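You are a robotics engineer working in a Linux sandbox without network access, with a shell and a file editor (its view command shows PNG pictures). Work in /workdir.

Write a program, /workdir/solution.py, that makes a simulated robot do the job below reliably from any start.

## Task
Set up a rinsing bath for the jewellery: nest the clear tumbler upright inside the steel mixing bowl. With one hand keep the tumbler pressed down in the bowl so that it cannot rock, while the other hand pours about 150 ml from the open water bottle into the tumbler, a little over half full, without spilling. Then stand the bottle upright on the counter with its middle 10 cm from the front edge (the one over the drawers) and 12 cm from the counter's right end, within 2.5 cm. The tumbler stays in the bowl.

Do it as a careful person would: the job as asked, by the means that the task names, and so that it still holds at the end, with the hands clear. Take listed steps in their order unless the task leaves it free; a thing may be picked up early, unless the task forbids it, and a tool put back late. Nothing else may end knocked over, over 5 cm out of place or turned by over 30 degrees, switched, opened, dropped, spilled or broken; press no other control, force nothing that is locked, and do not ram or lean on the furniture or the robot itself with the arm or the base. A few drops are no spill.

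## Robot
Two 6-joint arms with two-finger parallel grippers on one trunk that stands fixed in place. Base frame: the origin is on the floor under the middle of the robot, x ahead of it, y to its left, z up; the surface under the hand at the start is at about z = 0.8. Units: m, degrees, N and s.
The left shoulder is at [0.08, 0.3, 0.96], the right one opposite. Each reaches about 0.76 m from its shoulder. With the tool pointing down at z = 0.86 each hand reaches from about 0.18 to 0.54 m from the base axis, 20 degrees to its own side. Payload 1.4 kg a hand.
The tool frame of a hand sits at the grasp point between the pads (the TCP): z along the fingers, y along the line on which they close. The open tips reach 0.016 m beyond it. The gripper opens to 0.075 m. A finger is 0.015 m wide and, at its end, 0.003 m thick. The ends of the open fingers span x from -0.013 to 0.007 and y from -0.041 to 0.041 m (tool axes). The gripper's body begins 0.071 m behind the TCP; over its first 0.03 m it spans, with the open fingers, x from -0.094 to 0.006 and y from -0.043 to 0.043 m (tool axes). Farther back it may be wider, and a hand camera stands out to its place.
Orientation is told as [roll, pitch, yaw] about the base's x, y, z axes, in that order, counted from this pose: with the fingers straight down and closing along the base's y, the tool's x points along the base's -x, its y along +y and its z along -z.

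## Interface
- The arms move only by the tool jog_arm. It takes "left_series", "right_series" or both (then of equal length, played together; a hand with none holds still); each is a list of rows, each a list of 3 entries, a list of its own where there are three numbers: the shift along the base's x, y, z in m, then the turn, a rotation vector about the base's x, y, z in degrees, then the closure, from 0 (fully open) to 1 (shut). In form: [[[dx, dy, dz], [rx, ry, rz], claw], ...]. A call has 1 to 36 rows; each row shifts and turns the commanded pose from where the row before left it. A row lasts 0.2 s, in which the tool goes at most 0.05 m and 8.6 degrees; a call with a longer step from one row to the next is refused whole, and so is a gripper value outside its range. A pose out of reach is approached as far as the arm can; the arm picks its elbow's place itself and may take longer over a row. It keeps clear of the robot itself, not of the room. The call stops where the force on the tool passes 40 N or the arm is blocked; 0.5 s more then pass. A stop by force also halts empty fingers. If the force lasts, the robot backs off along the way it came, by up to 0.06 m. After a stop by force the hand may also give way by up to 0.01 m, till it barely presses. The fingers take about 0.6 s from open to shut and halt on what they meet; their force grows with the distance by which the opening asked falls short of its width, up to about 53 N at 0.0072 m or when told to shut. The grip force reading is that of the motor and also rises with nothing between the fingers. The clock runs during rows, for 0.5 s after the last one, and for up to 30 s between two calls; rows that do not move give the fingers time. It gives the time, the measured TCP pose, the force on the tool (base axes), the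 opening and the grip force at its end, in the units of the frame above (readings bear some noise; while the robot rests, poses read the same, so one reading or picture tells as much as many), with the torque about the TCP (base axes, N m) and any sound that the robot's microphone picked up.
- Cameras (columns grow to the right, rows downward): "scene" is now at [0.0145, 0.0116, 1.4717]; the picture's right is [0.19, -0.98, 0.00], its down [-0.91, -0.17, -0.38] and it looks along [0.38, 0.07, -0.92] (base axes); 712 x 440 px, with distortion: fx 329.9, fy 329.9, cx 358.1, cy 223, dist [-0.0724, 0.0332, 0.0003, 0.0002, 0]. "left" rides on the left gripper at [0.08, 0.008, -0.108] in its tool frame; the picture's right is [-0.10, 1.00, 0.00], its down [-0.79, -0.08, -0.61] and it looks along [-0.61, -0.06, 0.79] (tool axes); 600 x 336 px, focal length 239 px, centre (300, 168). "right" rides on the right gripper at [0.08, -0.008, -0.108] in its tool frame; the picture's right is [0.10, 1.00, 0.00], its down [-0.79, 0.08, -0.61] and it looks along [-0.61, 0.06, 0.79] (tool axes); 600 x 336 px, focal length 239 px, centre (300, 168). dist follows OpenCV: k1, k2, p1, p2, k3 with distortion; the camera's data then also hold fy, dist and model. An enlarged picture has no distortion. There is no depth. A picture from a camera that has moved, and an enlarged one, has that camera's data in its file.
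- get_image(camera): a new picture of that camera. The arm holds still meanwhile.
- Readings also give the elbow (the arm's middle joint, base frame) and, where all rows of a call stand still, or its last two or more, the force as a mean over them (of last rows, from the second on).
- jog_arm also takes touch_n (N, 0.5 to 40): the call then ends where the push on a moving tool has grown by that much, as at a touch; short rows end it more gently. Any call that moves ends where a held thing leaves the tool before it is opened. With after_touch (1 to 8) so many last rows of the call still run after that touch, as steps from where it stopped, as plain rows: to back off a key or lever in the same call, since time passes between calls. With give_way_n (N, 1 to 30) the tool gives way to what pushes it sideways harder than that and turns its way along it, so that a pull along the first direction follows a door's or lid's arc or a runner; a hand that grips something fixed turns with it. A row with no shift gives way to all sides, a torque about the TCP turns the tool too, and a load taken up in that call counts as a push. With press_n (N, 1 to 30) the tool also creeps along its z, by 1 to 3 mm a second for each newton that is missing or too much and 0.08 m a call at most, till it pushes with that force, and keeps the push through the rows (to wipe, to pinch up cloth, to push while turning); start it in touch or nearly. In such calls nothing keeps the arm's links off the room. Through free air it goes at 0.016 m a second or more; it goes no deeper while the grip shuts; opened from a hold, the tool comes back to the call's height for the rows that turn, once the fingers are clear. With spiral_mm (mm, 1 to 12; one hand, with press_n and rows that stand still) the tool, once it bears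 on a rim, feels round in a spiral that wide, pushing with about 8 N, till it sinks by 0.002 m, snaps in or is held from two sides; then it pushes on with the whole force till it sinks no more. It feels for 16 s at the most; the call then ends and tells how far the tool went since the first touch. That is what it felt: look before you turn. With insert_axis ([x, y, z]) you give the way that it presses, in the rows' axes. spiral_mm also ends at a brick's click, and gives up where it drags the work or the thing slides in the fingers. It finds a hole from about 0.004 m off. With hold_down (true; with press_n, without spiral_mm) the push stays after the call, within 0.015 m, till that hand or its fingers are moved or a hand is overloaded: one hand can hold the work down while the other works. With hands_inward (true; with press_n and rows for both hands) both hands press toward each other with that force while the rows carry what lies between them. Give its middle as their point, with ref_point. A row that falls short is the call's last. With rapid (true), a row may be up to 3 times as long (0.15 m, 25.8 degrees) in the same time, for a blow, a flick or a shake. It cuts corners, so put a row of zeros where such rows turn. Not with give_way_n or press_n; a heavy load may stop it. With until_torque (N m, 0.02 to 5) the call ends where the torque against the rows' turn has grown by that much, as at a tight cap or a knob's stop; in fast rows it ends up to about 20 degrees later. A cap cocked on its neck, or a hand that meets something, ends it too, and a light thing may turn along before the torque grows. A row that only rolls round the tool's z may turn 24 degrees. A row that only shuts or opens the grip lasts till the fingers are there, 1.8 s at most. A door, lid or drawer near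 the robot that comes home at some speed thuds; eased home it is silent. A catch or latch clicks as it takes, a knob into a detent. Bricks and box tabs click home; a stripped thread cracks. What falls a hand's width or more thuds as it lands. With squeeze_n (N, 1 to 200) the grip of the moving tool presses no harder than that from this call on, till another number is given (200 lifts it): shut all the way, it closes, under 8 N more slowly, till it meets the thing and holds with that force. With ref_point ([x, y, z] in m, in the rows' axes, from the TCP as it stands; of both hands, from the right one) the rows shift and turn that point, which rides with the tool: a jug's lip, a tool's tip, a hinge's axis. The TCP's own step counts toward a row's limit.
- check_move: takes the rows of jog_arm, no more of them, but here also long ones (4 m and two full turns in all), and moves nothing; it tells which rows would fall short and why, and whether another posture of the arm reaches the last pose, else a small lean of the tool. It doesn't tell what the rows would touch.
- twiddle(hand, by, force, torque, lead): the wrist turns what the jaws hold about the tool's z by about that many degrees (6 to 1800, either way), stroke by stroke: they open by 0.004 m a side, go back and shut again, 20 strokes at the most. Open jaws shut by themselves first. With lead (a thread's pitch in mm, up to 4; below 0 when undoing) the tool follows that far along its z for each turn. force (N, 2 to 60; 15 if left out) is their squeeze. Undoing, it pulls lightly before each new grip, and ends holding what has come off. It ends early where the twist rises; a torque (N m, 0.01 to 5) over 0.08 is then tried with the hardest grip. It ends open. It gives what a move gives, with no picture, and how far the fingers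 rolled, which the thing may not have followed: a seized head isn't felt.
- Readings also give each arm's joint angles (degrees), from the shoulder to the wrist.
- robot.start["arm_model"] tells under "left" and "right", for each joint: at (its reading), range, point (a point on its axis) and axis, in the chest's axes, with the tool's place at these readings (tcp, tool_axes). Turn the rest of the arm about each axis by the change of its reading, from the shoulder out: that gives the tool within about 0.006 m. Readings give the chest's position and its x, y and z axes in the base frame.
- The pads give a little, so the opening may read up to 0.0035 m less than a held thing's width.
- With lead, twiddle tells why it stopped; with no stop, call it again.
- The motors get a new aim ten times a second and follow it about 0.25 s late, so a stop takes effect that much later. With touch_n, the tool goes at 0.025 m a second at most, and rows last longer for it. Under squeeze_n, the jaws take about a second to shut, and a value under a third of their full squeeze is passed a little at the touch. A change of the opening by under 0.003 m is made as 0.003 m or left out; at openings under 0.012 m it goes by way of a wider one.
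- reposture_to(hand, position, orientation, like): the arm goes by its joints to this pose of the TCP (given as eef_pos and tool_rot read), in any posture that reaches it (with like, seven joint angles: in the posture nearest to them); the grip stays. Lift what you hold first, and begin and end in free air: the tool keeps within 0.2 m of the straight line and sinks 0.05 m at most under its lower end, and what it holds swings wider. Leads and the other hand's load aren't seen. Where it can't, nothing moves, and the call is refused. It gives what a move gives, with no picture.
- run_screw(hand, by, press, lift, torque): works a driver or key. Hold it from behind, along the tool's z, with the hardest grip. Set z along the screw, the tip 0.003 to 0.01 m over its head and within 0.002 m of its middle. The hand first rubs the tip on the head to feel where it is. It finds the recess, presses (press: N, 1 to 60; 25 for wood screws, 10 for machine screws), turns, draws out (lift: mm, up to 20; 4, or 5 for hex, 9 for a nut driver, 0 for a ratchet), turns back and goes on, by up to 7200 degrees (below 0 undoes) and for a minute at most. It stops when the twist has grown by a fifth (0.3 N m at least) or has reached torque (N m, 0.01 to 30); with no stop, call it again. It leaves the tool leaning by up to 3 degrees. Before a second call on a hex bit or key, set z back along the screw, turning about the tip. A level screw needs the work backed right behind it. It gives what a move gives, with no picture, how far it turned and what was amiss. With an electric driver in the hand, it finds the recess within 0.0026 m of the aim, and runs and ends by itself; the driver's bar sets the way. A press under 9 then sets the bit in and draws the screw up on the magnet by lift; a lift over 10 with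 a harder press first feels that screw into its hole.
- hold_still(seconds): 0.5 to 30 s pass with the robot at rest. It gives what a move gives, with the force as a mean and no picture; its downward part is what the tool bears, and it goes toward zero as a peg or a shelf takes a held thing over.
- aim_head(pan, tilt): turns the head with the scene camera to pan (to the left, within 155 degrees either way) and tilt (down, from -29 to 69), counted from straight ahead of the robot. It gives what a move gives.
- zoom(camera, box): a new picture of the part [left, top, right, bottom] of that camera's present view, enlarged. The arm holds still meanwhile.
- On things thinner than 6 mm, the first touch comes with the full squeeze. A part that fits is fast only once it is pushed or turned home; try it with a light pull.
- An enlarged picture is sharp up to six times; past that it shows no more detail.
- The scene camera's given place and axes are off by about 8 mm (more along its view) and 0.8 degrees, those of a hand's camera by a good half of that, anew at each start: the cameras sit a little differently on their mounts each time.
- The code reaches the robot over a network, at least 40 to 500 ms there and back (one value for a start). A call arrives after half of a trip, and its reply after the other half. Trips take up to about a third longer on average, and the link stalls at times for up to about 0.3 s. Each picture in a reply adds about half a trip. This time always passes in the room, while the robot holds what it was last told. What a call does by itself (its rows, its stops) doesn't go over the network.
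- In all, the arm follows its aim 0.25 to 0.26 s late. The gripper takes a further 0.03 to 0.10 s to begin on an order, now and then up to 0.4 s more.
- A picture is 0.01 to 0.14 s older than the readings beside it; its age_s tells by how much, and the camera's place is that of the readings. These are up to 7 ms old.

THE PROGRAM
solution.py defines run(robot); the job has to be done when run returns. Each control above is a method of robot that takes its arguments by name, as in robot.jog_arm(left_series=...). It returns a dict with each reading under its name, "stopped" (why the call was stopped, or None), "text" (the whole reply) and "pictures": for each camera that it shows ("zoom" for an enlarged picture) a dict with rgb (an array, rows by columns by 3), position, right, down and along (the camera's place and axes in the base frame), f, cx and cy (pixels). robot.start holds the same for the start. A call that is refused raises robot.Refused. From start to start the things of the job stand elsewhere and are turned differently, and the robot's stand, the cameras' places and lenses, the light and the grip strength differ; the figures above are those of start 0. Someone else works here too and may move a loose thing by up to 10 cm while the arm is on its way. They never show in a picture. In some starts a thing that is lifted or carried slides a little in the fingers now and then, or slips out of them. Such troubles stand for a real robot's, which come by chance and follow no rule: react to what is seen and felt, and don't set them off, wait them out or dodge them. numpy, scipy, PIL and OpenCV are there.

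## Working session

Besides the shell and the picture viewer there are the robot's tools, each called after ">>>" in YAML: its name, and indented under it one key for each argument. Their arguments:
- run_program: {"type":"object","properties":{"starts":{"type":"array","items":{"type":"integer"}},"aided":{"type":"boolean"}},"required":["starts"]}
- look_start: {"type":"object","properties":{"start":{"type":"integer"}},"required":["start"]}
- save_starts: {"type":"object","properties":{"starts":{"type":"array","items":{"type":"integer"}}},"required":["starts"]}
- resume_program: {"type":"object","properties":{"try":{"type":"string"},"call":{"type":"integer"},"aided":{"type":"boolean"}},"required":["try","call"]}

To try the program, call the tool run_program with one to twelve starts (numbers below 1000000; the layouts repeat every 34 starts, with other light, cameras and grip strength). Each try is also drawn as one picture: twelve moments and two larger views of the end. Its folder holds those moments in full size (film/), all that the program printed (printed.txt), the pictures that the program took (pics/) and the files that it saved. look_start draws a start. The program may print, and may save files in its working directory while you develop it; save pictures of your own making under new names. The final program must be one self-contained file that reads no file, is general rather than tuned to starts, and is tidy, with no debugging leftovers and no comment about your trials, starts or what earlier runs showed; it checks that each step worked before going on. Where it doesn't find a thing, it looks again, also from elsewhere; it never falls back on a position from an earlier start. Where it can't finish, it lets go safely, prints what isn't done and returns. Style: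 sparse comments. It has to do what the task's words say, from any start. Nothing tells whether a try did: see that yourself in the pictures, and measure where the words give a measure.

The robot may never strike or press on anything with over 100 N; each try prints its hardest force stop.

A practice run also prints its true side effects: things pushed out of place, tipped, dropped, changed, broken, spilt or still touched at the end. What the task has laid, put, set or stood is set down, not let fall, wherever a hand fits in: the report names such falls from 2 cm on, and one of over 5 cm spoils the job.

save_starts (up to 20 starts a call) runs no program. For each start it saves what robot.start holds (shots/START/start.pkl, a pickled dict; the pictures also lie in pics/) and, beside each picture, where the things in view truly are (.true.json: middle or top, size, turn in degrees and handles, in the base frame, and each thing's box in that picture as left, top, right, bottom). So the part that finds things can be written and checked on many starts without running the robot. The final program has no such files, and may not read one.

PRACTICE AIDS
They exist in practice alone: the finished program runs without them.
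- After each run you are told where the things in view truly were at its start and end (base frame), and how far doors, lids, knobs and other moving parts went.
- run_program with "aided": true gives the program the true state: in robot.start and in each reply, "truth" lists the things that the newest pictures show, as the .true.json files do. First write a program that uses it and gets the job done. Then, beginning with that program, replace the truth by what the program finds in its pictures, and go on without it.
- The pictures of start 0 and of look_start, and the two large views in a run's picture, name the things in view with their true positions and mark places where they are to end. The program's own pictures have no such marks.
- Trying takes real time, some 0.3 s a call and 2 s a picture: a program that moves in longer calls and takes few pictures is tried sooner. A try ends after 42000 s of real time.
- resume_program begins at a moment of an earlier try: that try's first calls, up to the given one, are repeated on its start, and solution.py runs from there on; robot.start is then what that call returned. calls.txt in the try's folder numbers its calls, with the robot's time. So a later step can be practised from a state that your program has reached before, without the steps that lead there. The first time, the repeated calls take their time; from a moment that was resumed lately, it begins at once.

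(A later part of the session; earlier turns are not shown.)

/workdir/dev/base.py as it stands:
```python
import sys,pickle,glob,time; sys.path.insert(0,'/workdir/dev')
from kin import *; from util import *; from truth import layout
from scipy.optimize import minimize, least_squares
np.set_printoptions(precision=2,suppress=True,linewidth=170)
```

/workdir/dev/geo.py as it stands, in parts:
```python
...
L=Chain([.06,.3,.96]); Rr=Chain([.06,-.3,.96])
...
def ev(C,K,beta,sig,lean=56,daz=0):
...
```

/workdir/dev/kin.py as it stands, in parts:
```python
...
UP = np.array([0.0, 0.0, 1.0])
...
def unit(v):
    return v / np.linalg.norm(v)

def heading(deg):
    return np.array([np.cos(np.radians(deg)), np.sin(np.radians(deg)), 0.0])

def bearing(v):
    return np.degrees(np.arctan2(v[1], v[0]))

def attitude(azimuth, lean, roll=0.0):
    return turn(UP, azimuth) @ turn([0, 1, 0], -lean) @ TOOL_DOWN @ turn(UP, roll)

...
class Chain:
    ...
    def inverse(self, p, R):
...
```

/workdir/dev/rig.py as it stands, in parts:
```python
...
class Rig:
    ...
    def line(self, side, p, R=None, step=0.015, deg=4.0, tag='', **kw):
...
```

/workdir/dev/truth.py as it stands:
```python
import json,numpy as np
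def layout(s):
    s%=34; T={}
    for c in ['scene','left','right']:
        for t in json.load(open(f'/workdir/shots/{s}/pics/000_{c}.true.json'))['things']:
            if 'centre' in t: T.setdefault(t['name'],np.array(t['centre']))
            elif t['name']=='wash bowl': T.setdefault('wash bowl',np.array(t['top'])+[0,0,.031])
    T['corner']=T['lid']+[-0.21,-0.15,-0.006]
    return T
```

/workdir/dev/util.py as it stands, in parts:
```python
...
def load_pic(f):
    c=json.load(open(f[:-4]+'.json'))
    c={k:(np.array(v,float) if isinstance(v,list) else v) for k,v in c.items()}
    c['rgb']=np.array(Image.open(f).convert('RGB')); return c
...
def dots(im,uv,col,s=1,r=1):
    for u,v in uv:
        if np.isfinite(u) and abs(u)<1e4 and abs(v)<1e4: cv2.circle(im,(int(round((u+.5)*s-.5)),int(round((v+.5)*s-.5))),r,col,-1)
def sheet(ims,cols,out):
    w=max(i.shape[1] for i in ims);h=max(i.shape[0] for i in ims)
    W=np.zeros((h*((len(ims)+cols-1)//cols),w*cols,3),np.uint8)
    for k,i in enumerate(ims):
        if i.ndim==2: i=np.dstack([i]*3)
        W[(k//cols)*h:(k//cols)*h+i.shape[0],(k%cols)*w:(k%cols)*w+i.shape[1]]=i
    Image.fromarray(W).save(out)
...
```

View /workdir/view/a.png

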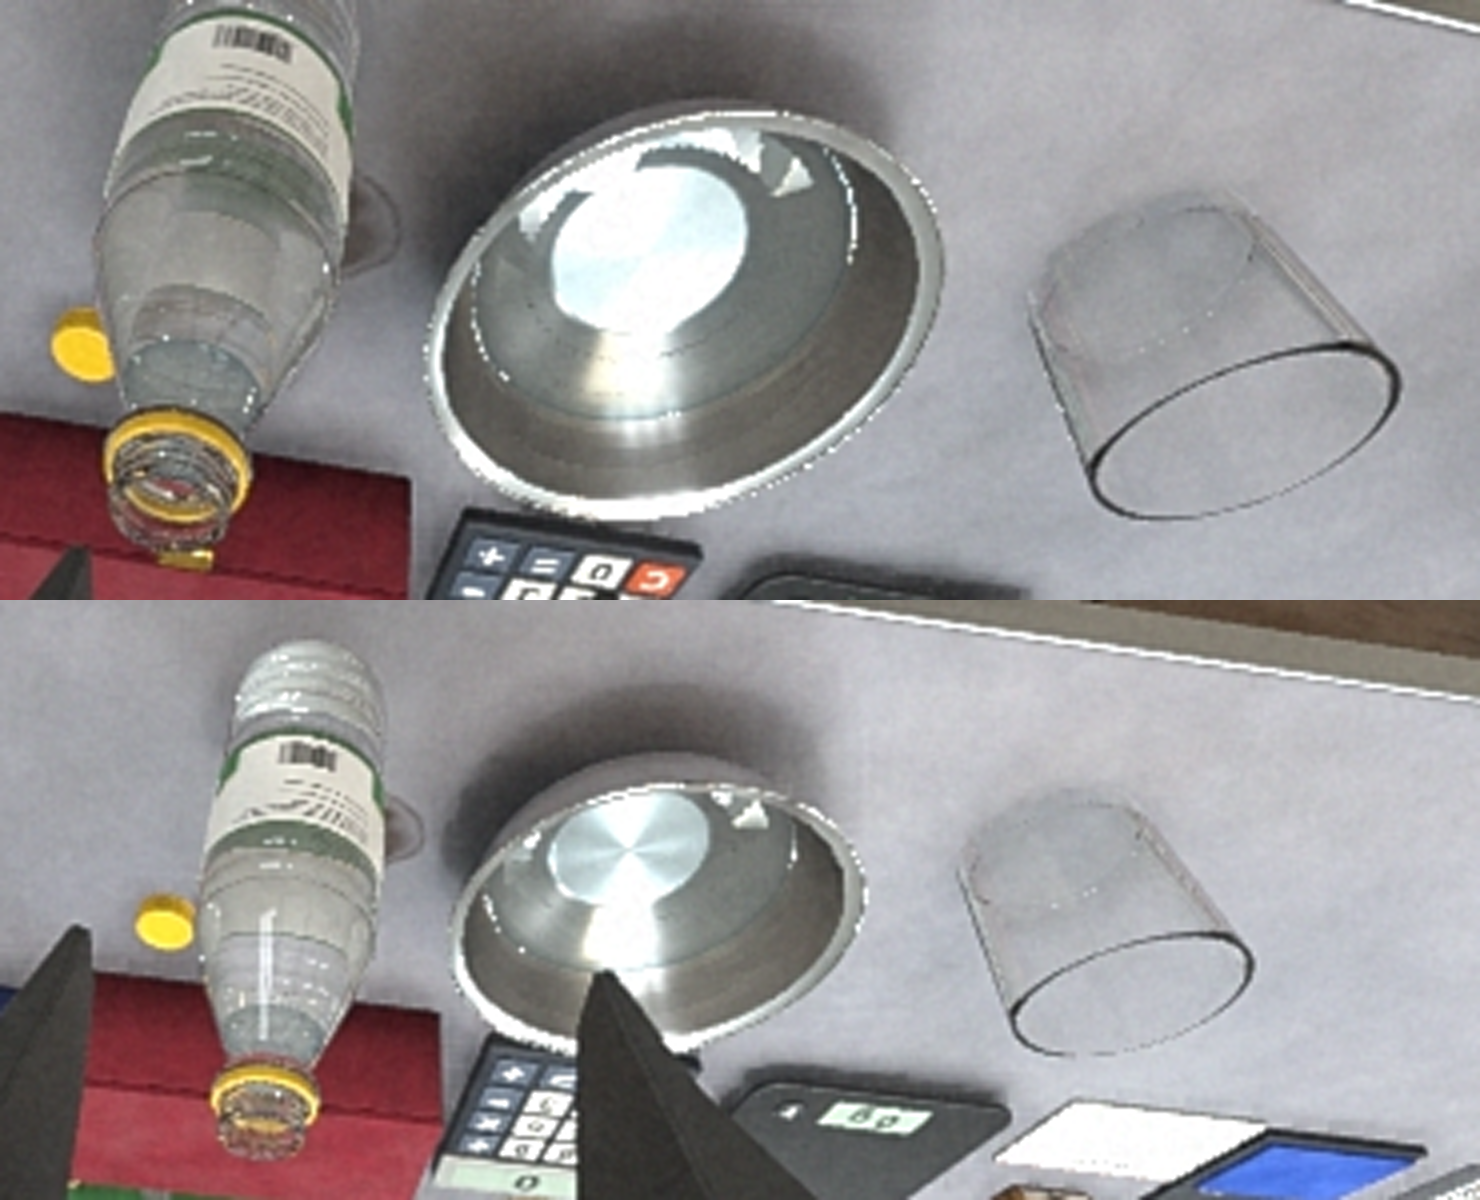

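```bash
cd /workdir && cat > dev/see.py <<'E'
COUNTER = 0.8
FINGER = np.array([[-0.043, 0, -0.04], [-0.0068, 0, 0.014], [0.006, 0, 0.016], [0.006, 0.003, 0.016],
                   [0.006, 0.008, -0.0115], [0.006, 0.0191, -0.038]])


def lattice(*spans):
    return np.stack(np.meshgrid(*spans, indexing='ij'), -1).reshape(-1, len(spans))


def around(reach, step):
    n = int(round(reach / step))
    return np.arange(-n, n + 1) * step


def climb(score, start, step):
    """The nearest maximum of a score that takes many guesses at once."""
    best, step = np.array(start, float), np.array(step, float) * np.ones(len(start))
    moves = lattice(*[[0, -1, 1]] * len(best))
    halvings = 0
    for _ in range(60):
        values = score(best + moves * step)
        k = np.argmax(values)
        best = best + moves[k] * step
        if k == 0:
            step, halvings = step / 2, halvings + 1
            if halvings == 4:
                break
    return best, values[k]


def sample(image, pixels):
    flat = pixels.reshape(-1, pixels.shape[-2], 2).astype(np.float32)
    values = np.concatenate([cv2.remap(image, flat[i:i + 30000], None, cv2.INTER_LINEAR) for i in range(0, len(flat), 30000)])
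    return values.reshape(pixels.shape[:-1] + image.shape[2:])


def slopes(image, blur):
    smooth = cv2.GaussianBlur(image.astype(np.float32), (0, 0), blur)
    return cv2.Scharr(smooth, cv2.CV_32F, 1, 0) / 32, cv2.Scharr(smooth, cv2.CV_32F, 0, 1) / 32


class View:
    """One picture with its camera. The rows of `axes` are the picture's right, down and along."""

    def __init__(self, picture):
        self.rgb = np.ascontiguousarray(picture['rgb'])
        self.eye = np.array(picture['position'], float)
        self.axes = Rot.from_matrix(np.array([picture[k] for k in ('right', 'down', 'along')], float)).as_matrix()
        self.f, self.middle = float(picture['f']), np.array([picture['cx'], picture['cy']], float)
        self.grey = cv2.cvtColor(self.rgb, cv2.COLOR_RGB2GRAY)
        self.free = np.ones(self.grey.shape, np.float32)
        self.maps = {}

    def project(self, points):
        d = (np.asarray(points) - self.eye) @ self.axes.T
        return self.middle + self.f * d[..., :2] / np.maximum(d[..., 2:], 1e-3)

    def trace(self, points, tangents):
        pixels = self.project(points)
        way = self.project(points + 1e-4 * tangents) - pixels
        return pixels, way / (np.linalg.norm(way, axis=-1, keepdims=True) + 1e-9)

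    def rays(self, pixels):
        xy = (np.asarray(pixels, float) - self.middle) / self.f
        return np.concatenate([xy, np.ones(xy.shape[:-1] + (1,))], -1) @ self.axes

    def on_level(self, pixels, z):
        d = self.rays(pixels)
        return self.eye + d * ((z - self.eye[2]) / d[..., 2:])

    def hide(self, points, margin=3):
        hull = cv2.convexHull(np.clip(self.project(points), -5000, 5000).astype(np.int32))
        cv2.fillConvexPoly(self.free, hull, 0)
        cv2.polylines(self.free, [hull], True, 0, 2 * margin + 1)
        self.maps = {}

    def layers(self, blur, floor):
        """Per pixel: edge direction as a doubled angle scaled by its strength, yellowness, and whether it is in view."""
        if (blur, floor) not in self.maps:
            gx, gy = slopes(60 * np.log(self.grey + 40.0), 0.6)
            xx, yy, xy = (cv2.GaussianBlur(m, (0, 0), blur) for m in (gx * gx, gy * gy, gx * gy))
            energy = xx + yy + 1e-6
            gain = 1 / np.sqrt(energy * (energy + floor ** 2))
            r, g, b = self.rgb.astype(np.float32).transpose(2, 0, 1)
            yellow = np.clip((np.minimum(r, 1.3 * g) - b - 2 * np.maximum(g - r, 0)) / (r + 40) * 2.5 - 0.4, 0, 1)
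            layers = [(yy - xx) * gain, -2 * xy * gain, cv2.GaussianBlur(yellow, (0, 0), blur), np.ones_like(yellow)]
            self.maps[blur, floor] = np.dstack(layers) * self.free[..., None]
        return self.maps[blur, floor]


class Shape:
    """The outline of a round thing, from rings (height, radius, arc, weight) and sides (two heights and radii, weight)."""

    def __init__(self, rings, sides=(), yellow=None):
        rows = []
        for h, r, arc, weight in list(rings) + ([yellow] if yellow else []):
            n = int(arc / 10)
            rows += [(h, r, a, 0, 0, weight / n, (h, r, arc, weight) == yellow) for a in np.radians((np.arange(n) + 0.5) * 10 - arc / 2)]
        for h0, r0, h1, r1, weight in sides:
            rows += [(h0 + u * (h1 - h0), r0 + u * (r1 - r0), 0, side, (r1 - r0) / (h1 - h0), weight / 16, 0)
                     for u in np.linspace(0, 1, 8) for side in (-1, 1)]
        self.h, self.r, self.angle, self.side, self.slope, self.weight, self.yellow = np.array(rows, float).T
        self.weight /= self.weight.sum()

    def outline(self, foot, eye, axis=UP):
        foot = np.asarray(foot)[..., None, :]
        axis = np.broadcast_to(np.asarray(axis)[..., None, :], foot.shape)
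        rise = ((eye - foot) * axis).sum(-1)
        toward = eye - foot - rise[..., None] * axis
        distance = np.linalg.norm(toward, axis=-1) + 1e-9
        toward = toward / distance[..., None]
        across = np.cross(axis, toward)
        graze = np.arccos(np.clip((self.r - self.slope * (self.h - rise)) / distance, -1, 1))
        angle = (self.angle + self.side * graze)[..., None]
        radial = np.cos(angle) * toward + np.sin(angle) * across
        tangents = np.where(self.side[:, None] == 0, np.cos(angle) * across - np.sin(angle) * toward, axis + self.slope[:, None] * radial)
        return foot + self.h[:, None] * axis + self.r[:, None] * radial, tangents

    def match(self, view, foot, axis=UP, blur=1.0, floor=4.0, needed=0.7):
        pixels, way = view.trace(*self.outline(foot, view.eye, axis))
        c, s, yellow, seen = np.moveaxis(sample(view.layers(blur, floor), pixels), -1, 0)
        along = c * (way[..., 0] ** 2 - way[..., 1] ** 2) + s * 2 * way[..., 0] * way[..., 1]
        return np.where(self.yellow > 0, yellow, along) @ self.weight / np.maximum(seen @ self.weight, needed)


TUMBLER = Shape([(0.091, 0.039, 360, 3)], [(0.015, 0.036, 0.085, 0.0395, 1)])
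BOWL = Shape([(0.069, 0.079, 360, 3), (0.069, 0.0845, 360, 1)])
BOTTLE = Shape([(0.058, 0.032, 140, 1), (0.118, 0.032, 140, 1)], [(0.06, 0.032, 0.116, 0.032, 1.5), (0.15, 0.029, 0.18, 0.018, 0.7)], (0.197, 0.016, 240, 2))
E
cat > dev/lev.py <<'E'
def lines_of(view, shortest=16):
    found = cv2.createLineSegmentDetector().detect(view.grey)[0]
    ends = np.zeros((0, 2, 2)) if found is None else found.reshape(-1, 2, 2).astype(float)
    ends = ends[np.linalg.norm(ends[:, 1] - ends[:, 0], axis=1) > shortest]
    return ends[sample(view.free, ends.mean(1)[None])[0] > 0.5] if len(ends) else ends


def squareness(view):
    """A score for small turns of the camera (about its own axes): how many straight edges then run along the room's axes."""
    ends = lines_of(view)
    length = np.linalg.norm(ends[:, 1] - ends[:, 0], axis=1)
    a, b = view.rays(ends[:, 0]), view.rays(ends[:, 1])
    normal, middle = (m / np.linalg.norm(m, axis=1)[:, None] for m in (np.cross(a, b), a + b))
    leverage = np.maximum(np.sqrt(1 - middle ** 2), 0.15)
    axes = view.axes.copy()

    def score(turns, blur=0.0):
        turned = np.einsum('kij,nj->kni', Rot.from_rotvec(turns @ axes, degrees=True).as_matrix(), normal)
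        off = (np.abs(turned) / leverage).min(-1)
        return np.exp(-0.5 * off ** 2 / ((0.004 + 0.35 / length) ** 2 + blur ** 2)) @ np.sqrt(length)
    return score


def finger_fit(view, tool, mount, width):
    """A score for shifts of the camera on its mount: how well the fingers' dark outline then lies on the picture's."""
    points, tangents = [], []
    for side in (-1, 1):
        knots = (FINGER + [0, width / 2, 0]) * [1, side, 1]
        for a, b, n in zip(knots, knots[1:], (14, 4, 2, 6, 12)):
            points += [a + (b - a) * (k + 0.5) / n for k in range(n)]
            tangents += [side * unit(b - a)] * n
    points, tangents = np.array(points) - mount, np.array(tangents)
    gradient = np.dstack(slopes(np.log(view.rgb.max(2) + 15.0), 1.0))
    own = copy.copy(view)
    own.eye, own.axes = np.zeros(3), view.axes @ tool

    def score(shifts):
        pixels, way = own.trace(points - shifts[:, None], tangents)
        g = sample(gradient, pixels)
        return np.tanh((g[..., 0] * way[..., 1] - g[..., 1] * way[..., 0]) / 0.3).mean(-1)
    return score


def hide_gripper(view, tcp, tool, width):
    half = width / 2
    for side in (-1, 1):
        finger = np.array([[0.007, half, 0.017], [0.007, half + 0.004, 0.017], [-0.008, half, 0.016], [-0.07, half, -0.066],
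                           [0.007, half, -0.066], [0.007, half + 0.02, -0.038], [0.007, half + 0.031, -0.06], [-0.02, half + 0.03, -0.075]])
        view.hide(tcp + finger * [1, side, 1] @ tool.T)
    body = lattice([0.008, -0.02], [-max(half + 0.03, 0.05), max(half + 0.03, 0.05)], [-0.058, -0.095])
    view.hide(tcp + body @ tool.T)
E
echo "import copy" >> dev/base.py; echo "exec(open('/workdir/dev/see.py').read()); exec(open('/workdir/dev/lev.py').read())" >> dev/base.py
cat > dev/data.py <<'E'
def prep(pics,side,width=0.075):
    "pooled levelling and mount fit over pictures of one hand; tool pose from the nominal mount"
    mount=np.array([.08,.008 if side=='left' else -.008,-.108]); V=[View(p) for p in pics]
    sg=1 if side=='left' else -1
    CA=Rot.from_matrix(np.array([[-0.1*sg,1,0],[-.79,-.08*sg,-.61],[-.61,-.06*sg,.79]])).as_matrix()
    for v in V: v.tool=v.axes.T@CA
    F=[finger_fit(v,v.tool,mount,width) for v in V]
    f=lambda t:sum(x(t) for x in F)/len(F)
    G=lattice(*[around(.012,.002)]*3); t,fs=climb(f,G[np.argmax(f(G))],.001)
    for v in V: hide_gripper(v,v.eye-v.tool@(mount+t),v.tool,width)
    S=[squareness(v) for v in V]; G=lattice(*[around(7.5,1.5)]*3)
    w,_=climb(lambda w:sum(s(w) for s in S),G[np.argmax(sum(s(G,.012) for s in S))],.75)
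    for v,s in zip(V,S):
        v.w,v.sq=climb(lambda x:s(x)-8*((x-w)**2).sum(-1),w,.5)
        v.axes=v.axes@Rot.from_rotvec(v.w@v.axes,degrees=True).as_matrix().T
    return V,t,w
def search(v,shape,xs=(0.28,0.76),ys=(-.46,.5),step=.004):
    G=lattice(np.arange(*xs,step),np.arange(*ys,step),[COUNTER]); sc=np.concatenate([shape.match(v,G[i:i+4000],blur=1.8,floor=1.5) for i in range(0,len(G),4000)])
    out=[]
    for k in range(4):
        g=G[np.argmax(sc)]; s0=sc.max(); sc=np.where(np.linalg.norm(G-g,axis=1)<.03,-1,sc)
        p,s=climb(lambda x:shape.match(v,x)-0.02*((x[:,2]-COUNTER)/.008)**2,g,.002); out.append((s,s0,p))
    return sorted(out,key=lambda x:-x[0])
SH={'tumbler':TUMBLER,'wash bowl':BOWL,'water bottle':BOTTLE}
E
cat > /tmp/t.py <<'E'
exec(open('dev/base.py').read()); exec(open('dev/data.py').read())
ims=[]
for s in(21,30,14):
  T=layout(s)
  for c in('left','right'):
    fs=sorted(glob.glob(f'runs/009_start{s}/pics/*_{c}.png'))[:4]
    t0=time.time(); V,t,w=prep([load_pic(f) for f in fs],c); print(s,c,t*1000,w,round(time.time()-t0,1))
    for v in V[1:3]:
        im=cv2.resize((v.rgb*(0.5+0.5*v.free[...,None])).astype(np.uint8),None,fx=1.5,fy=1.5,interpolation=cv2.INTER_CUBIC); L='   '
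        for n,sh in SH.items():
            t0=time.time(); o=search(v,sh); e=(o[0][2]-np.r_[T[n][:2],.8])*1000
            L+=f'{n[-6:]} {o[0][0]:.2f}/{o[0][1]:.2f} ({o[1][0]:.2f}) {np.round(e).astype(int)}'.ljust(44); dots(im,v.project(sh.outline(o[0][2],v.eye)[0]),(255,0,255),1.5)
        print(L,round(time.time()-t0,1)); ims.append(im)
sheet([ims[i] for i in(0,3,4,6,9,11)],2,'view/a.png')
E
time python /tmp/t.py
```

```text
21 left [-0.75 -1.13  8.  ] [ 1.59 -0.94 -1.22] 0.3
   umbler 0.71/0.81 (0.37) [ 3 -9  1]          h bowl 0.60/0.70 (0.45) [ -1 -11  -1]       bottle 0.35/0.35 (0.28) [  4 -22   5]        0.6
   umbler 0.83/0.90 (0.39) [ 0 -5  3]          h bowl 0.62/0.74 (0.49) [-1 -7  0]          bottle 0.41/0.45 (0.37) [  3 -27   2]        0.6
21 right [ 0.   -3.    1.88] [ 2.81 -3.94  1.12] 0.2
   umbler 0.66/0.75 (0.39) [-4 -5  3]          h bowl 0.75/0.83 (0.54) [-3 -4 -5]          bottle 0.60/0.62 (0.30) [ 5 -3 -2]           0.6
   umbler 0.75/0.84 (0.44) [ 0 -4  2]          h bowl 0.84/0.92 (0.60) [ 1 -5 -4]          bottle 0.57/0.59 (0.34) [ 4 -5 -1]           0.6
30 left [ 3.38  0.5  -4.12] [ 3.75  0.84 -2.25] 0.3
   umbler 0.60/0.64 (0.37) [-1 -6 -4]          h bowl 0.58/0.74 (0.43) [-6  3 -1]          bottle 0.35/0.36 (0.30) [369 298   2]        0.6
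   umbler 0.71/0.76 (0.34) [ 4 -1 -4]          h bowl 0.64/0.81 (0.48) [ 4  3 -1]          bottle 0.41/0.48 (0.25) [119 486  -1]        0.6
30 right [-4.38 -0.5  -0.75] [-2.53 -1.41  0.84] 0.3
   umbler 0.60/0.64 (0.44) [ 2 -3 -1]          h bowl 0.75/0.82 (0.54) [ 2 -5 -5]          bottle 0.46/0.53 (0.36) [ 5 -4 -1]           0.6
   umbler 0.62/0.68 (0.44) [ 2 -2 -2]          h bowl 0.79/0.87 (0.54) [ 3 -3 -6]          bottle 0.27/0.27 (0.21) [270 728   0]        0.6
14 left [ 4.   -1.63 -4.38] [ 2.25 -0.38 -1.31] 0.3
   umbler 0.42/0.45 (0.41) [  60 -456   -3]    h bowl 0.41/0.50 (0.37) [-5  2 -1]          bottle 0.35/0.38 (0.35) [ 6 -7 -3]           0.6
   umbler 0.47/0.52 (0.46) [ 0 -2  0]          h bowl 0.51/0.62 (0.43) [ 1  0 -4]          bottle 0.38/0.40 (0.37) [ 7 -9 -4]           0.6
14 right [ 2.75 -2.    3.38] [-3.28 -2.62  2.91] 0.3
   umbler 0.42/0.42 (0.41) [  30 -411    0]    h bowl 0.71/0.76 (0.59) [13 -4 -2]          bottle 0.52/0.35 (0.52) [45 -8 -8]           0.6
   umbler 0.49/0.52 (0.46) [21  5 -2]          h bowl 0.76/0.82 (0.56) [10 -8 -1]          bottle 0.52/0.56 (0.49) [ 3 -9  1]           0.7
real	0m21.071s
user	0m20.452s
sys	0m1.215s
```

View /workdir/view/a.png

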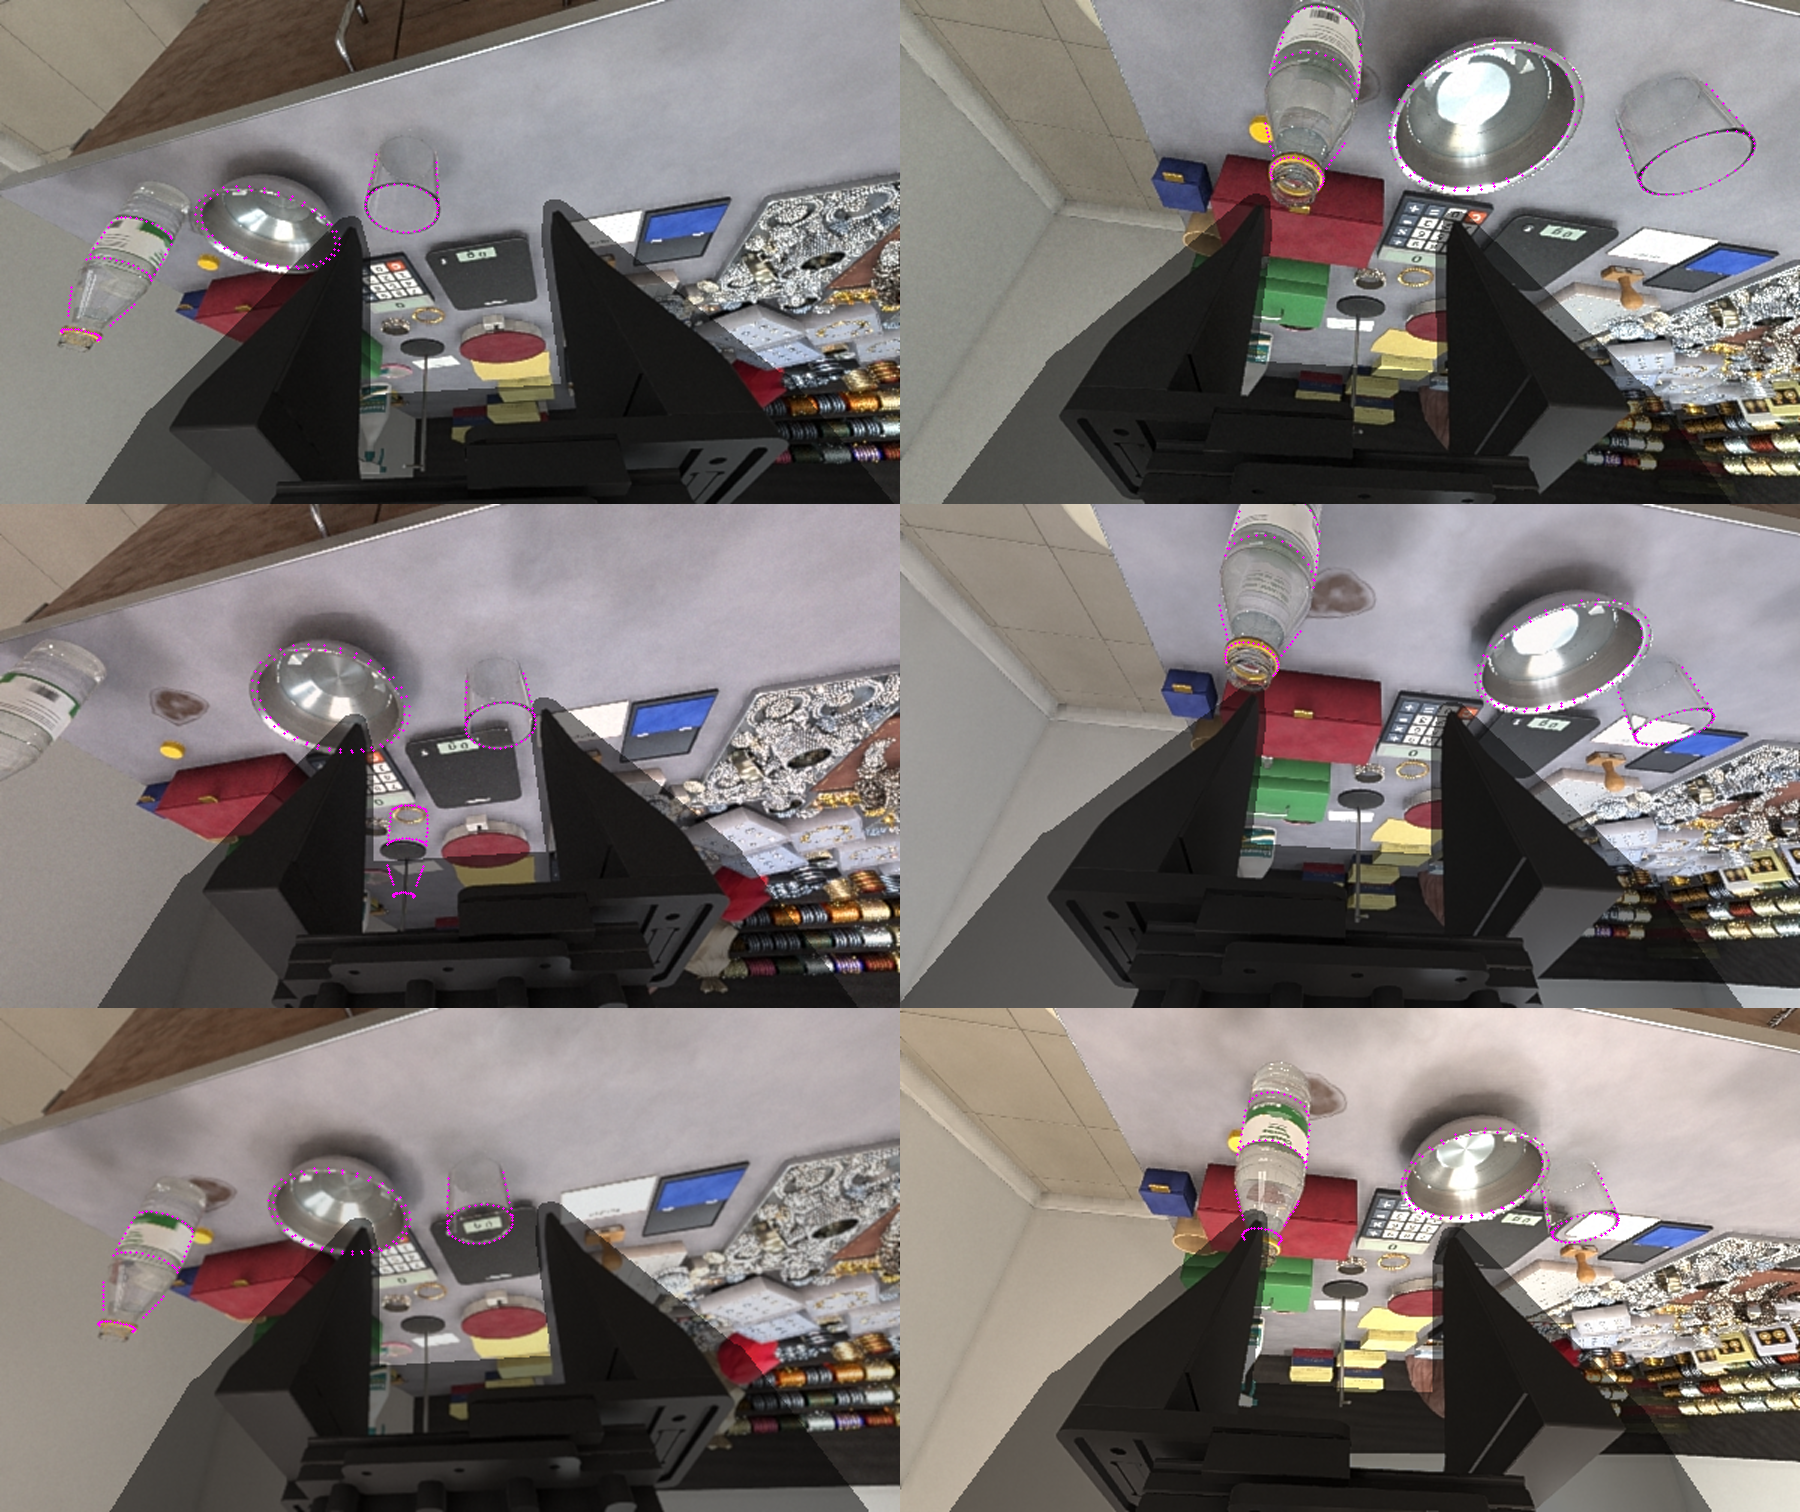

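```bash
cd /workdir && cat > /tmp/t.py <<'E'
exec(open('dev/base.py').read()); exec(open('dev/data.py').read())
ims=[]
jobs=[(5,'runs/005_start5',['000','033'],1),(14,'runs/009_start14',['000','004','008','012'],2),(21,'runs/009_start21',['000','005','008','012'],1)]
for s,d,ns,k in jobs:
    T=layout(s); V,t,w=prep([load_pic(f'{d}/pics/{n}_right.png') for n in ns],'right'); v=V[k]; print(t,w,v.eye)
    g=np.r_[T['water bottle'][:2],.8]; G=g+lattice(*[around(.012,.003)]*2,[0]); p,sc=climb(lambda x:BOTTLE.match(v,x)-0.02*((x[:,2]-COUNTER)/.008)**2,G[np.argmax(BOTTLE.match(v,G,blur=1.8))],.002); print(p-g,sc)
    u=unit((v.eye-p)*[1,1,0]); a=np.cross(UP,u)
    X,H=np.meshgrid(np.arange(-.05,.05,.00025),np.arange(.23,-.01,-.00025))
    im=sample(v.rgb,v.project(p+X[...,None]*a+H[...,None]*UP)).copy()
    A=X/.032; im2=sample(v.rgb,v.project(p+.032*(np.sin(A)[...,None]*a+np.cos(A)[...,None]*u)+H[...,None]*UP)).copy()
    for i in(im,im2):
        for h in range(0,230,10):
            y=int((.23-h/1000)/.00025); cv2.line(i,(0,y),(25,y),(255,0,0),1); cv2.line(i,(195,y),(205,y),(255,0,0),1); cv2.putText(i,str(h),(27,y+4),0,.4,(0,0,255),1)
    for r in(-32,-16,16,32):
        for y in range(0,960,20): cv2.circle(im,(200+4*r,y),1,(255,0,255),-1)
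    ims+=[im,im2] if s!=21 else [im2]
sheet(ims,5,'view/a.png')
E
time python /tmp/t.py
```

```text
[-0.   -0.    0.01] [ 2.25 -0.75  2.25] [ 0.3  -0.23  0.88]
[-0.  0.  0.] 0.36888075356154093
[ 0. -0.  0.] [-3.28 -2.62  2.91] [ 0.3  -0.22  1.15]
[ 0.   -0.01  0.  ] 0.5204434246678512
[ 0. -0.  0.] [ 2.81 -3.94  1.12] [ 0.22 -0.24  1.15]
[ 0. -0. -0.] 0.6010480551517696
real	0m2.068s
user	0m2.103s
sys	0m0.161s
```

View /workdir/view/a.png

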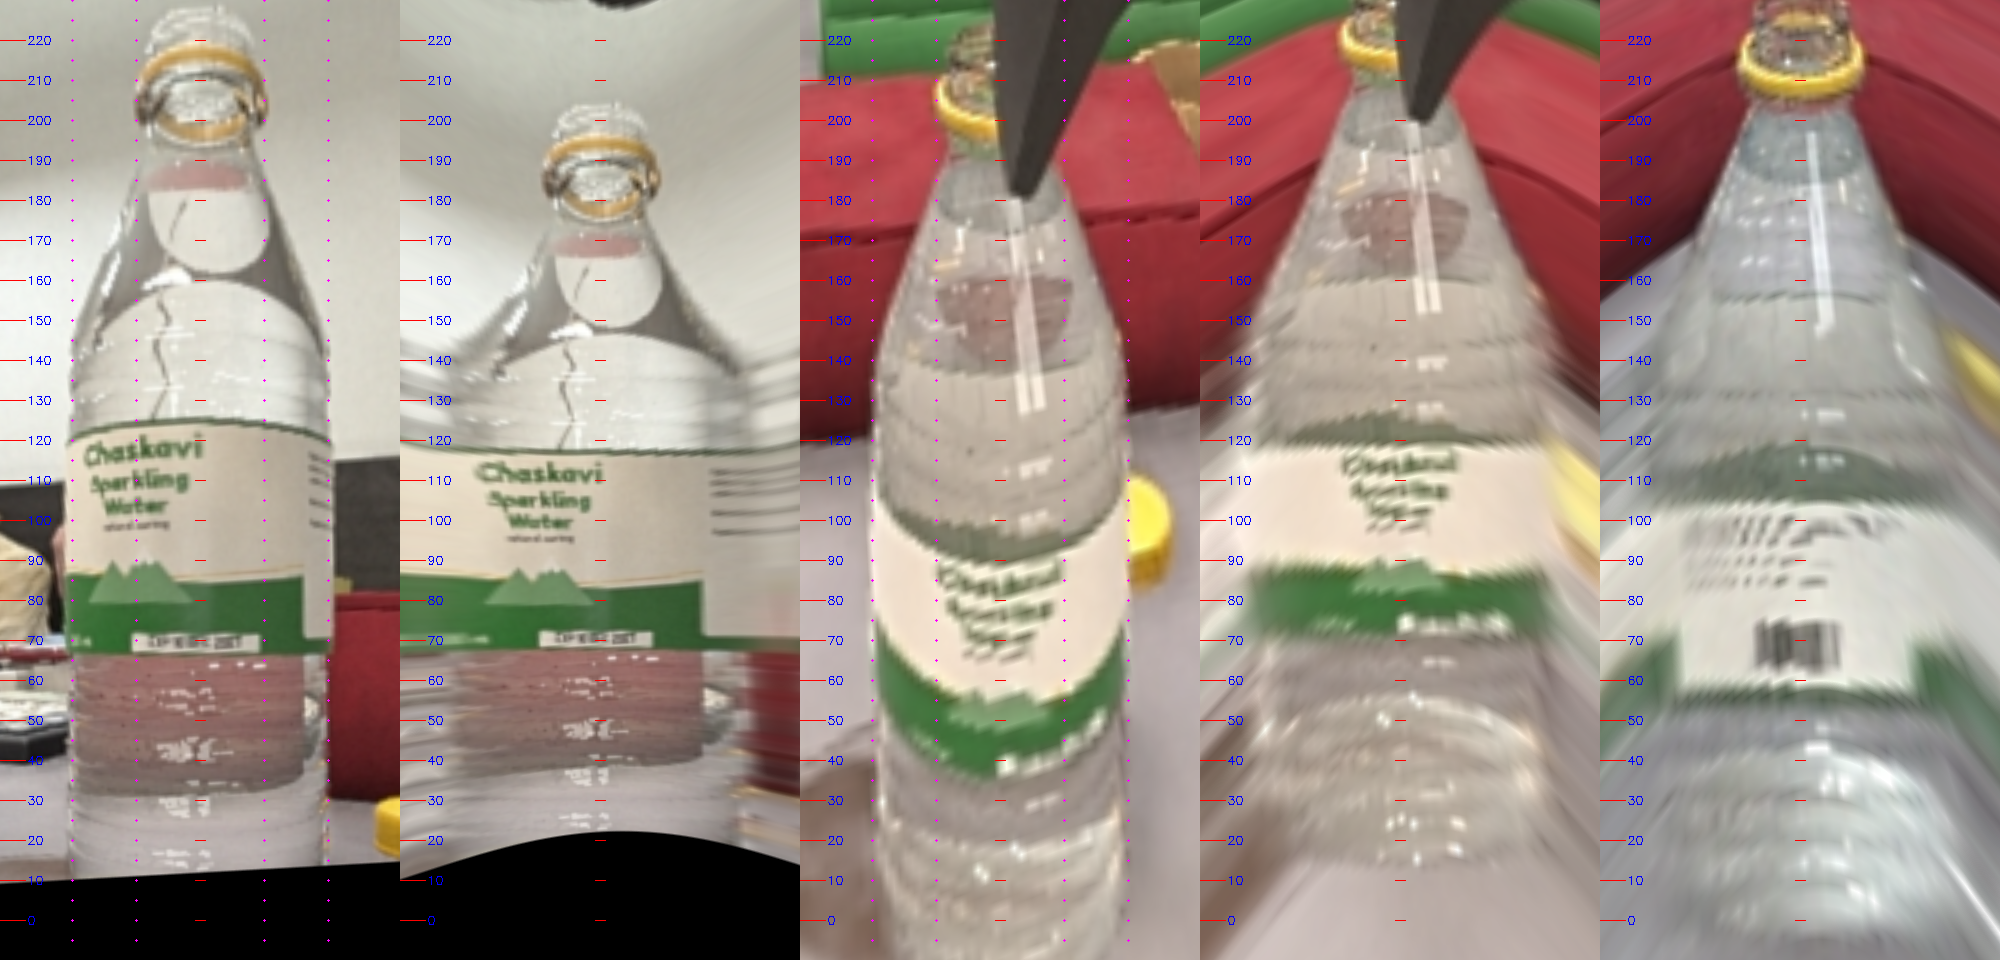

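```bash
cd /workdir && cat > /tmp/t.py <<'E'
import sys; sys.path.insert(0,'dev')
from geo import *
import pickle
np.set_printoptions(precision=2,suppress=True,linewidth=170)
def minlean(C,daz,z):
    az=bearing(C-L.base)+daz; p=C+0.036*heading(az+90); p[2]=z
    for l in range(10,85):
        if L.inverse(p+0.012*heading(az),attitude(az,l)) is not None: return l
print('minlean bowl',[(minlean(layout(s)['wash bowl'],-10,.88),minlean(layout(s)['wash bowl'],-10,.98)) for s in range(34)])
print('minlean tumb',[minlean(layout(s)['tumbler'],-10,.98) for s in range(34)])
K=set()
for s in range(34):
    r=pickle.load(open(f'shots/{s}/start.pkl','rb'))
    for c in('left','right'): p=r['pictures'][c]; K.add((c,p['rgb'].shape,p['f'],tuple(sorted(p))))
print(K)
for s in(0,21,14):
    T=layout(s); C=T['wash bowl']; print('start',s,C)
    for lean in(30,40,50,60):
        for daz in(0,-15,15):
            o=ev(C,T['corner'],92,-50,lean,daz)
            if o is None: continue
            print('  ',lean,daz,'z',[round(x[0]*1000-896) for x in o],'arm',[round(x[1]*1000) for x in o],'bot',round(min(x[2] for x in o)*1000),'box',round(min(x[3] for x in o)*1000),'q',np.round(o[3][4]))
E
time python /tmp/t.py; python - <<'E'
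import sys; sys.path.insert(0,'/workdir/dev')
from truth import *
for s in range(34):
    T=layout(s); print(s,*[np.round(T[k][:2]*1000).astype(int).tolist() for k in('corner','water bottle','wash bowl','tumbler')],end=' | ' if s%2==0 else '\n')
E
```

```text
minlean bowl [(10, 16), (10, 17), (42, 50), (26, 35), (14, 24), (10, 20), (19, 29), (24, 33), (34, 42), (39, 47), (14, 24), (30, 39), (20, 30), (29, 38), (46, 54), (22, 31), (29, 39), (22, 32), (53, 61), (14, 25), (36, 45), (35, 44), (27, 37), (20, 30), (10, 18), (10, 16), (28, 38), (10, 17), (26, 36), (23, 33), (14, 24), (31, 40), (22, 32), (17, 27)]
minlean tumb [10, 10, 33, 29, 16, 19, 10, 15, 18, 31, 14, 45, 11, 15, 47, 10, 29, 11, 26, 13, 29, 18, 39, 10, 10, 30, 10, 10, 22, 39, 20, 27, 10, 33]
{('left', (336, 600, 3), 239.3, ('age_s', 'along', 'cx', 'cy', 'down', 'f', 'position', 'rgb', 'right')), ('right', (336, 600, 3), 239.3, ('age_s', 'along', 'cx', 'cy', 'down', 'f', 'position', 'rgb', 'right'))}
start 0 [0.42 0.02 0.84]
   30 0 z [86, 58, 38, 26, 22] arm [36, 33, 23, 12, 9] bot 3 box 142 q [ 43.  17. 118.  12.  39. -47.]
   30 -15 z [86, 58, 38, 26, 22] arm [28, 21, 12, 7, 7] bot 2 box 142 q [ 43.  17. 118.  12.  39. -47.]
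   30 15 z [86, 58, 38, 26, 22] arm [28, 34, 33, 23, 12] bot 4 box 142 q [ 43.  17. 118.  12.  39. -47.]
   40 0 z [86, 58, 38, 26, 22] arm [38, 34, 27, 18, 8] bot 2 box 142 q [ 43.  17. 118.  12.  39. -47.]
   40 -15 z [86, 58, 38, 26, 22] arm [32, 29, 26, 15, 11] bot 1 box 142 q [ 43.  17. 118.  12.  39. -47.]
   40 15 z [86, 58, 38, 26, 22] arm [28, 32, 32, 21, 10] bot 3 box 142 q [ 43.  17. 118.  12.  39. -47.]
   50 0 z [86, 58, 38, 26, 22] arm [38, 42, 37, 24, 13] bot 4 box 142 q [ 43.  17. 118.  12.  39. -47.]
   50 -15 z [86, 58, 38, 26, 22] arm [40, 42, 37, 27, 15] bot 6 box 142 q [ 43.  17. 118.  12.  39. -47.]
   50 15 z [86, 58, 38, 26, 22] arm [29, 33, 32, 22, 7] bot 2 box 142 q [ 43.  17. 118.  12.  39. -47.]
   60 0 z [86, 58, 38, 26, 22] arm [39, 43, 38, 31, 23] bot 18 box 142 q [ 43.  17. 118.  12.  39. -47.]
   60 -15 z [86, 58, 38, 26, 22] arm [48, 48, 44, 37, 28] bot 17 box 142 q [ 43.  17. 118.  12.  39. -47.]
   60 15 z [86, 58, 38, 26, 22] arm [30, 32, 32, 24, 13] bot 14 box 142 q [ 43.  17. 118.  12.  39. -47.]
start 21 [ 0.52 -0.08  0.84]
   30 15 z [86, 58, 38, 26, 22] arm [30, 35, 31, 21, 11] bot 3 box 102 q [ 22.  20. 116.   1.  26. -67.]
   40 0 z [86, 58, 38, 26, 22] arm [37, 33, 27, 18, 8] bot 2 box 102 q [ 22.  20. 116.   1.  26. -67.]
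   40 -15 z [86, 58, 38, 26, 22] arm [31, 29, 26, 14, 10] bot 2 box 102 q [ 22.  20. 116.   1.  26. -67.]
   40 15 z [86, 58, 38, 26, 22] arm [30, 34, 32, 20, 9] bot 3 box 102 q [ 22.  20. 116.   1.  26. -67.]
   50 0 z [86, 58, 38, 26, 22] arm [39, 42, 37, 25, 13] bot 5 box 102 q [ 22.  20. 116.   1.  26. -67.]
   50 -15 z [86, 58, 38, 26, 22] arm [40, 42, 38, 27, 16] bot 6 box 102 q [ 22.  20. 116.   1.  26. -67.]
   50 15 z [86, 58, 38, 26, 22] arm [31, 35, 33, 25, 14] bot 2 box 102 q [ 22.  20. 116.   1.  26. -67.]
   60 0 z [86, 58, 38, 26, 22] arm [41, 44, 39, 32, 26] bot 18 box 102 q [ 22.  20. 116.   1.  26. -67.]
   60 -15 z [86, 58, 38, 26, 22] arm [49, 48, 44, 38, 32] bot 16 box 102 q [ 22.  20. 116.   1.  26. -67.]
   60 15 z [86, 58, 38, 26, 22] arm [32, 34, 33, 25, 18] bot 14 box 102 q [ 22.  20. 116.   1.  26. -67.]
start 14 [ 0.62 -0.02  0.84]
   40 15 z [86, 58, 38, 26, 22] arm [21, 26, 28, 19, 12] bot 3 box 51 q [ 25.  44.  77.  16.  28. -65.]
   50 0 z [86, 58, 38, 26, 22] arm [35, 39, 35, 24, 14] bot 2 box 51 q [ 25.  44.  77.  16.  28. -65.]
   50 -15 z [86, 58, 38, 26, 22] arm [40, 42, 37, 25, 14] bot 6 box 51 q [ 25.  44.  77.  16.  28. -65.]
   50 15 z [86, 58, 38, 26, 22] arm [20, 25, 27, 18, 11] bot 5 box 51 q [ 25.  44.  77.  16.  28. -65.]
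   60 0 z [86, 58, 38, 26, 22] arm [35, 39, 35, 27, 20] bot 16 box 51 q [ 25.  44.  77.  16.  28. -65.]
   60 -15 z [86, 58, 38, 26, 22] arm [44, 45, 41, 34, 27] bot 18 box 51 q [ 25.  44.  77.  16.  28. -65.]
   60 15 z [86, 58, 38, 26, 22] arm [20, 24, 27, 19, 11] bot 11 box 51 q [ 25.  44.  77.  16.  28. -65.]
0 [350, -400] [373, -200] [425, 18] [430, 180] | 1 [350, -400] [458, -214] [434, 17] [462, 273]
2 [450, -400] [647, -165] [613, 15] [599, 223] | 3 [400, -400] [443, -146] [546, 32] [575, 205]
4 [400, -350] [481, -231] [487, 33] [516, 216] | 5 [350, -350] [485, -154] [446, 13] [530, 209]
6 [400, -350] [472, -168] [511, 31] [452, 270] | 7 [450, -350] [538, -251] [540, 44] [515, 298]
8 [450, -450] [494, -305] [539, -40] [517, 180] | 9 [450, -400] [517, -257] [540, -76] [592, 301]
10 [400, -350] [475, -218] [526, 110] [508, 323] | 11 [450, -400] [502, -204] [562, 24] [658, 233]
12 [400, -350] [450, -231] [516, 30] [492, 326] | 13 [400, -400] [453, -265] [521, -29] [515, 286]
14 [450, -450] [573, -247] [616, -16] [649, 154] | 15 [400, -350] [441, -90] [564, 117] [473, 353]
16 [400, -450] [454, -275] [498, -64] [553, 120] | 17 [350, -400] [487, -286] [434, -87] [482, 223]
18 [450, -450] [520, -299] [602, -89] [550, 162] | 19 [400, -350] [529, -226] [476, 15] [498, 253]
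20 [450, -400] [517, -232] [584, 8] [583, 274] | 21 [400, -450] [468, -236] [515, -82] [491, 106]
22 [400, -450] [519, -296] [477, -75] [596, 95] | 23 [350, -450] [441, -275] [438, -71] [398, 156]
24 [350, -400] [450, -299] [415, -14] [386, 196] | 25 [400, -350] [480, -260] [486, 122] [587, 323]
26 [400, -450] [591, -205] [554, 26] [458, 252] | 27 [350, -400] [555, -168] [437, 24] [404, 202]
28 [400, -400] [481, -228] [527, -2] [553, 278] | 29 [450, -350] [545, -238] [541, 50] [626, 223]
30 [350, -450] [389, -273] [483, 29] [535, 217] | 31 [400, -400] [439, -275] [472, -103] [554, 156]
32 [350, -450] [493, -192] [484, -30] [458, 150] | 33 [400, -400] [432, -183] [464, -22] [580, 135]
real	0m2.984s
user	0m2.898s
sys	0m0.260s
```

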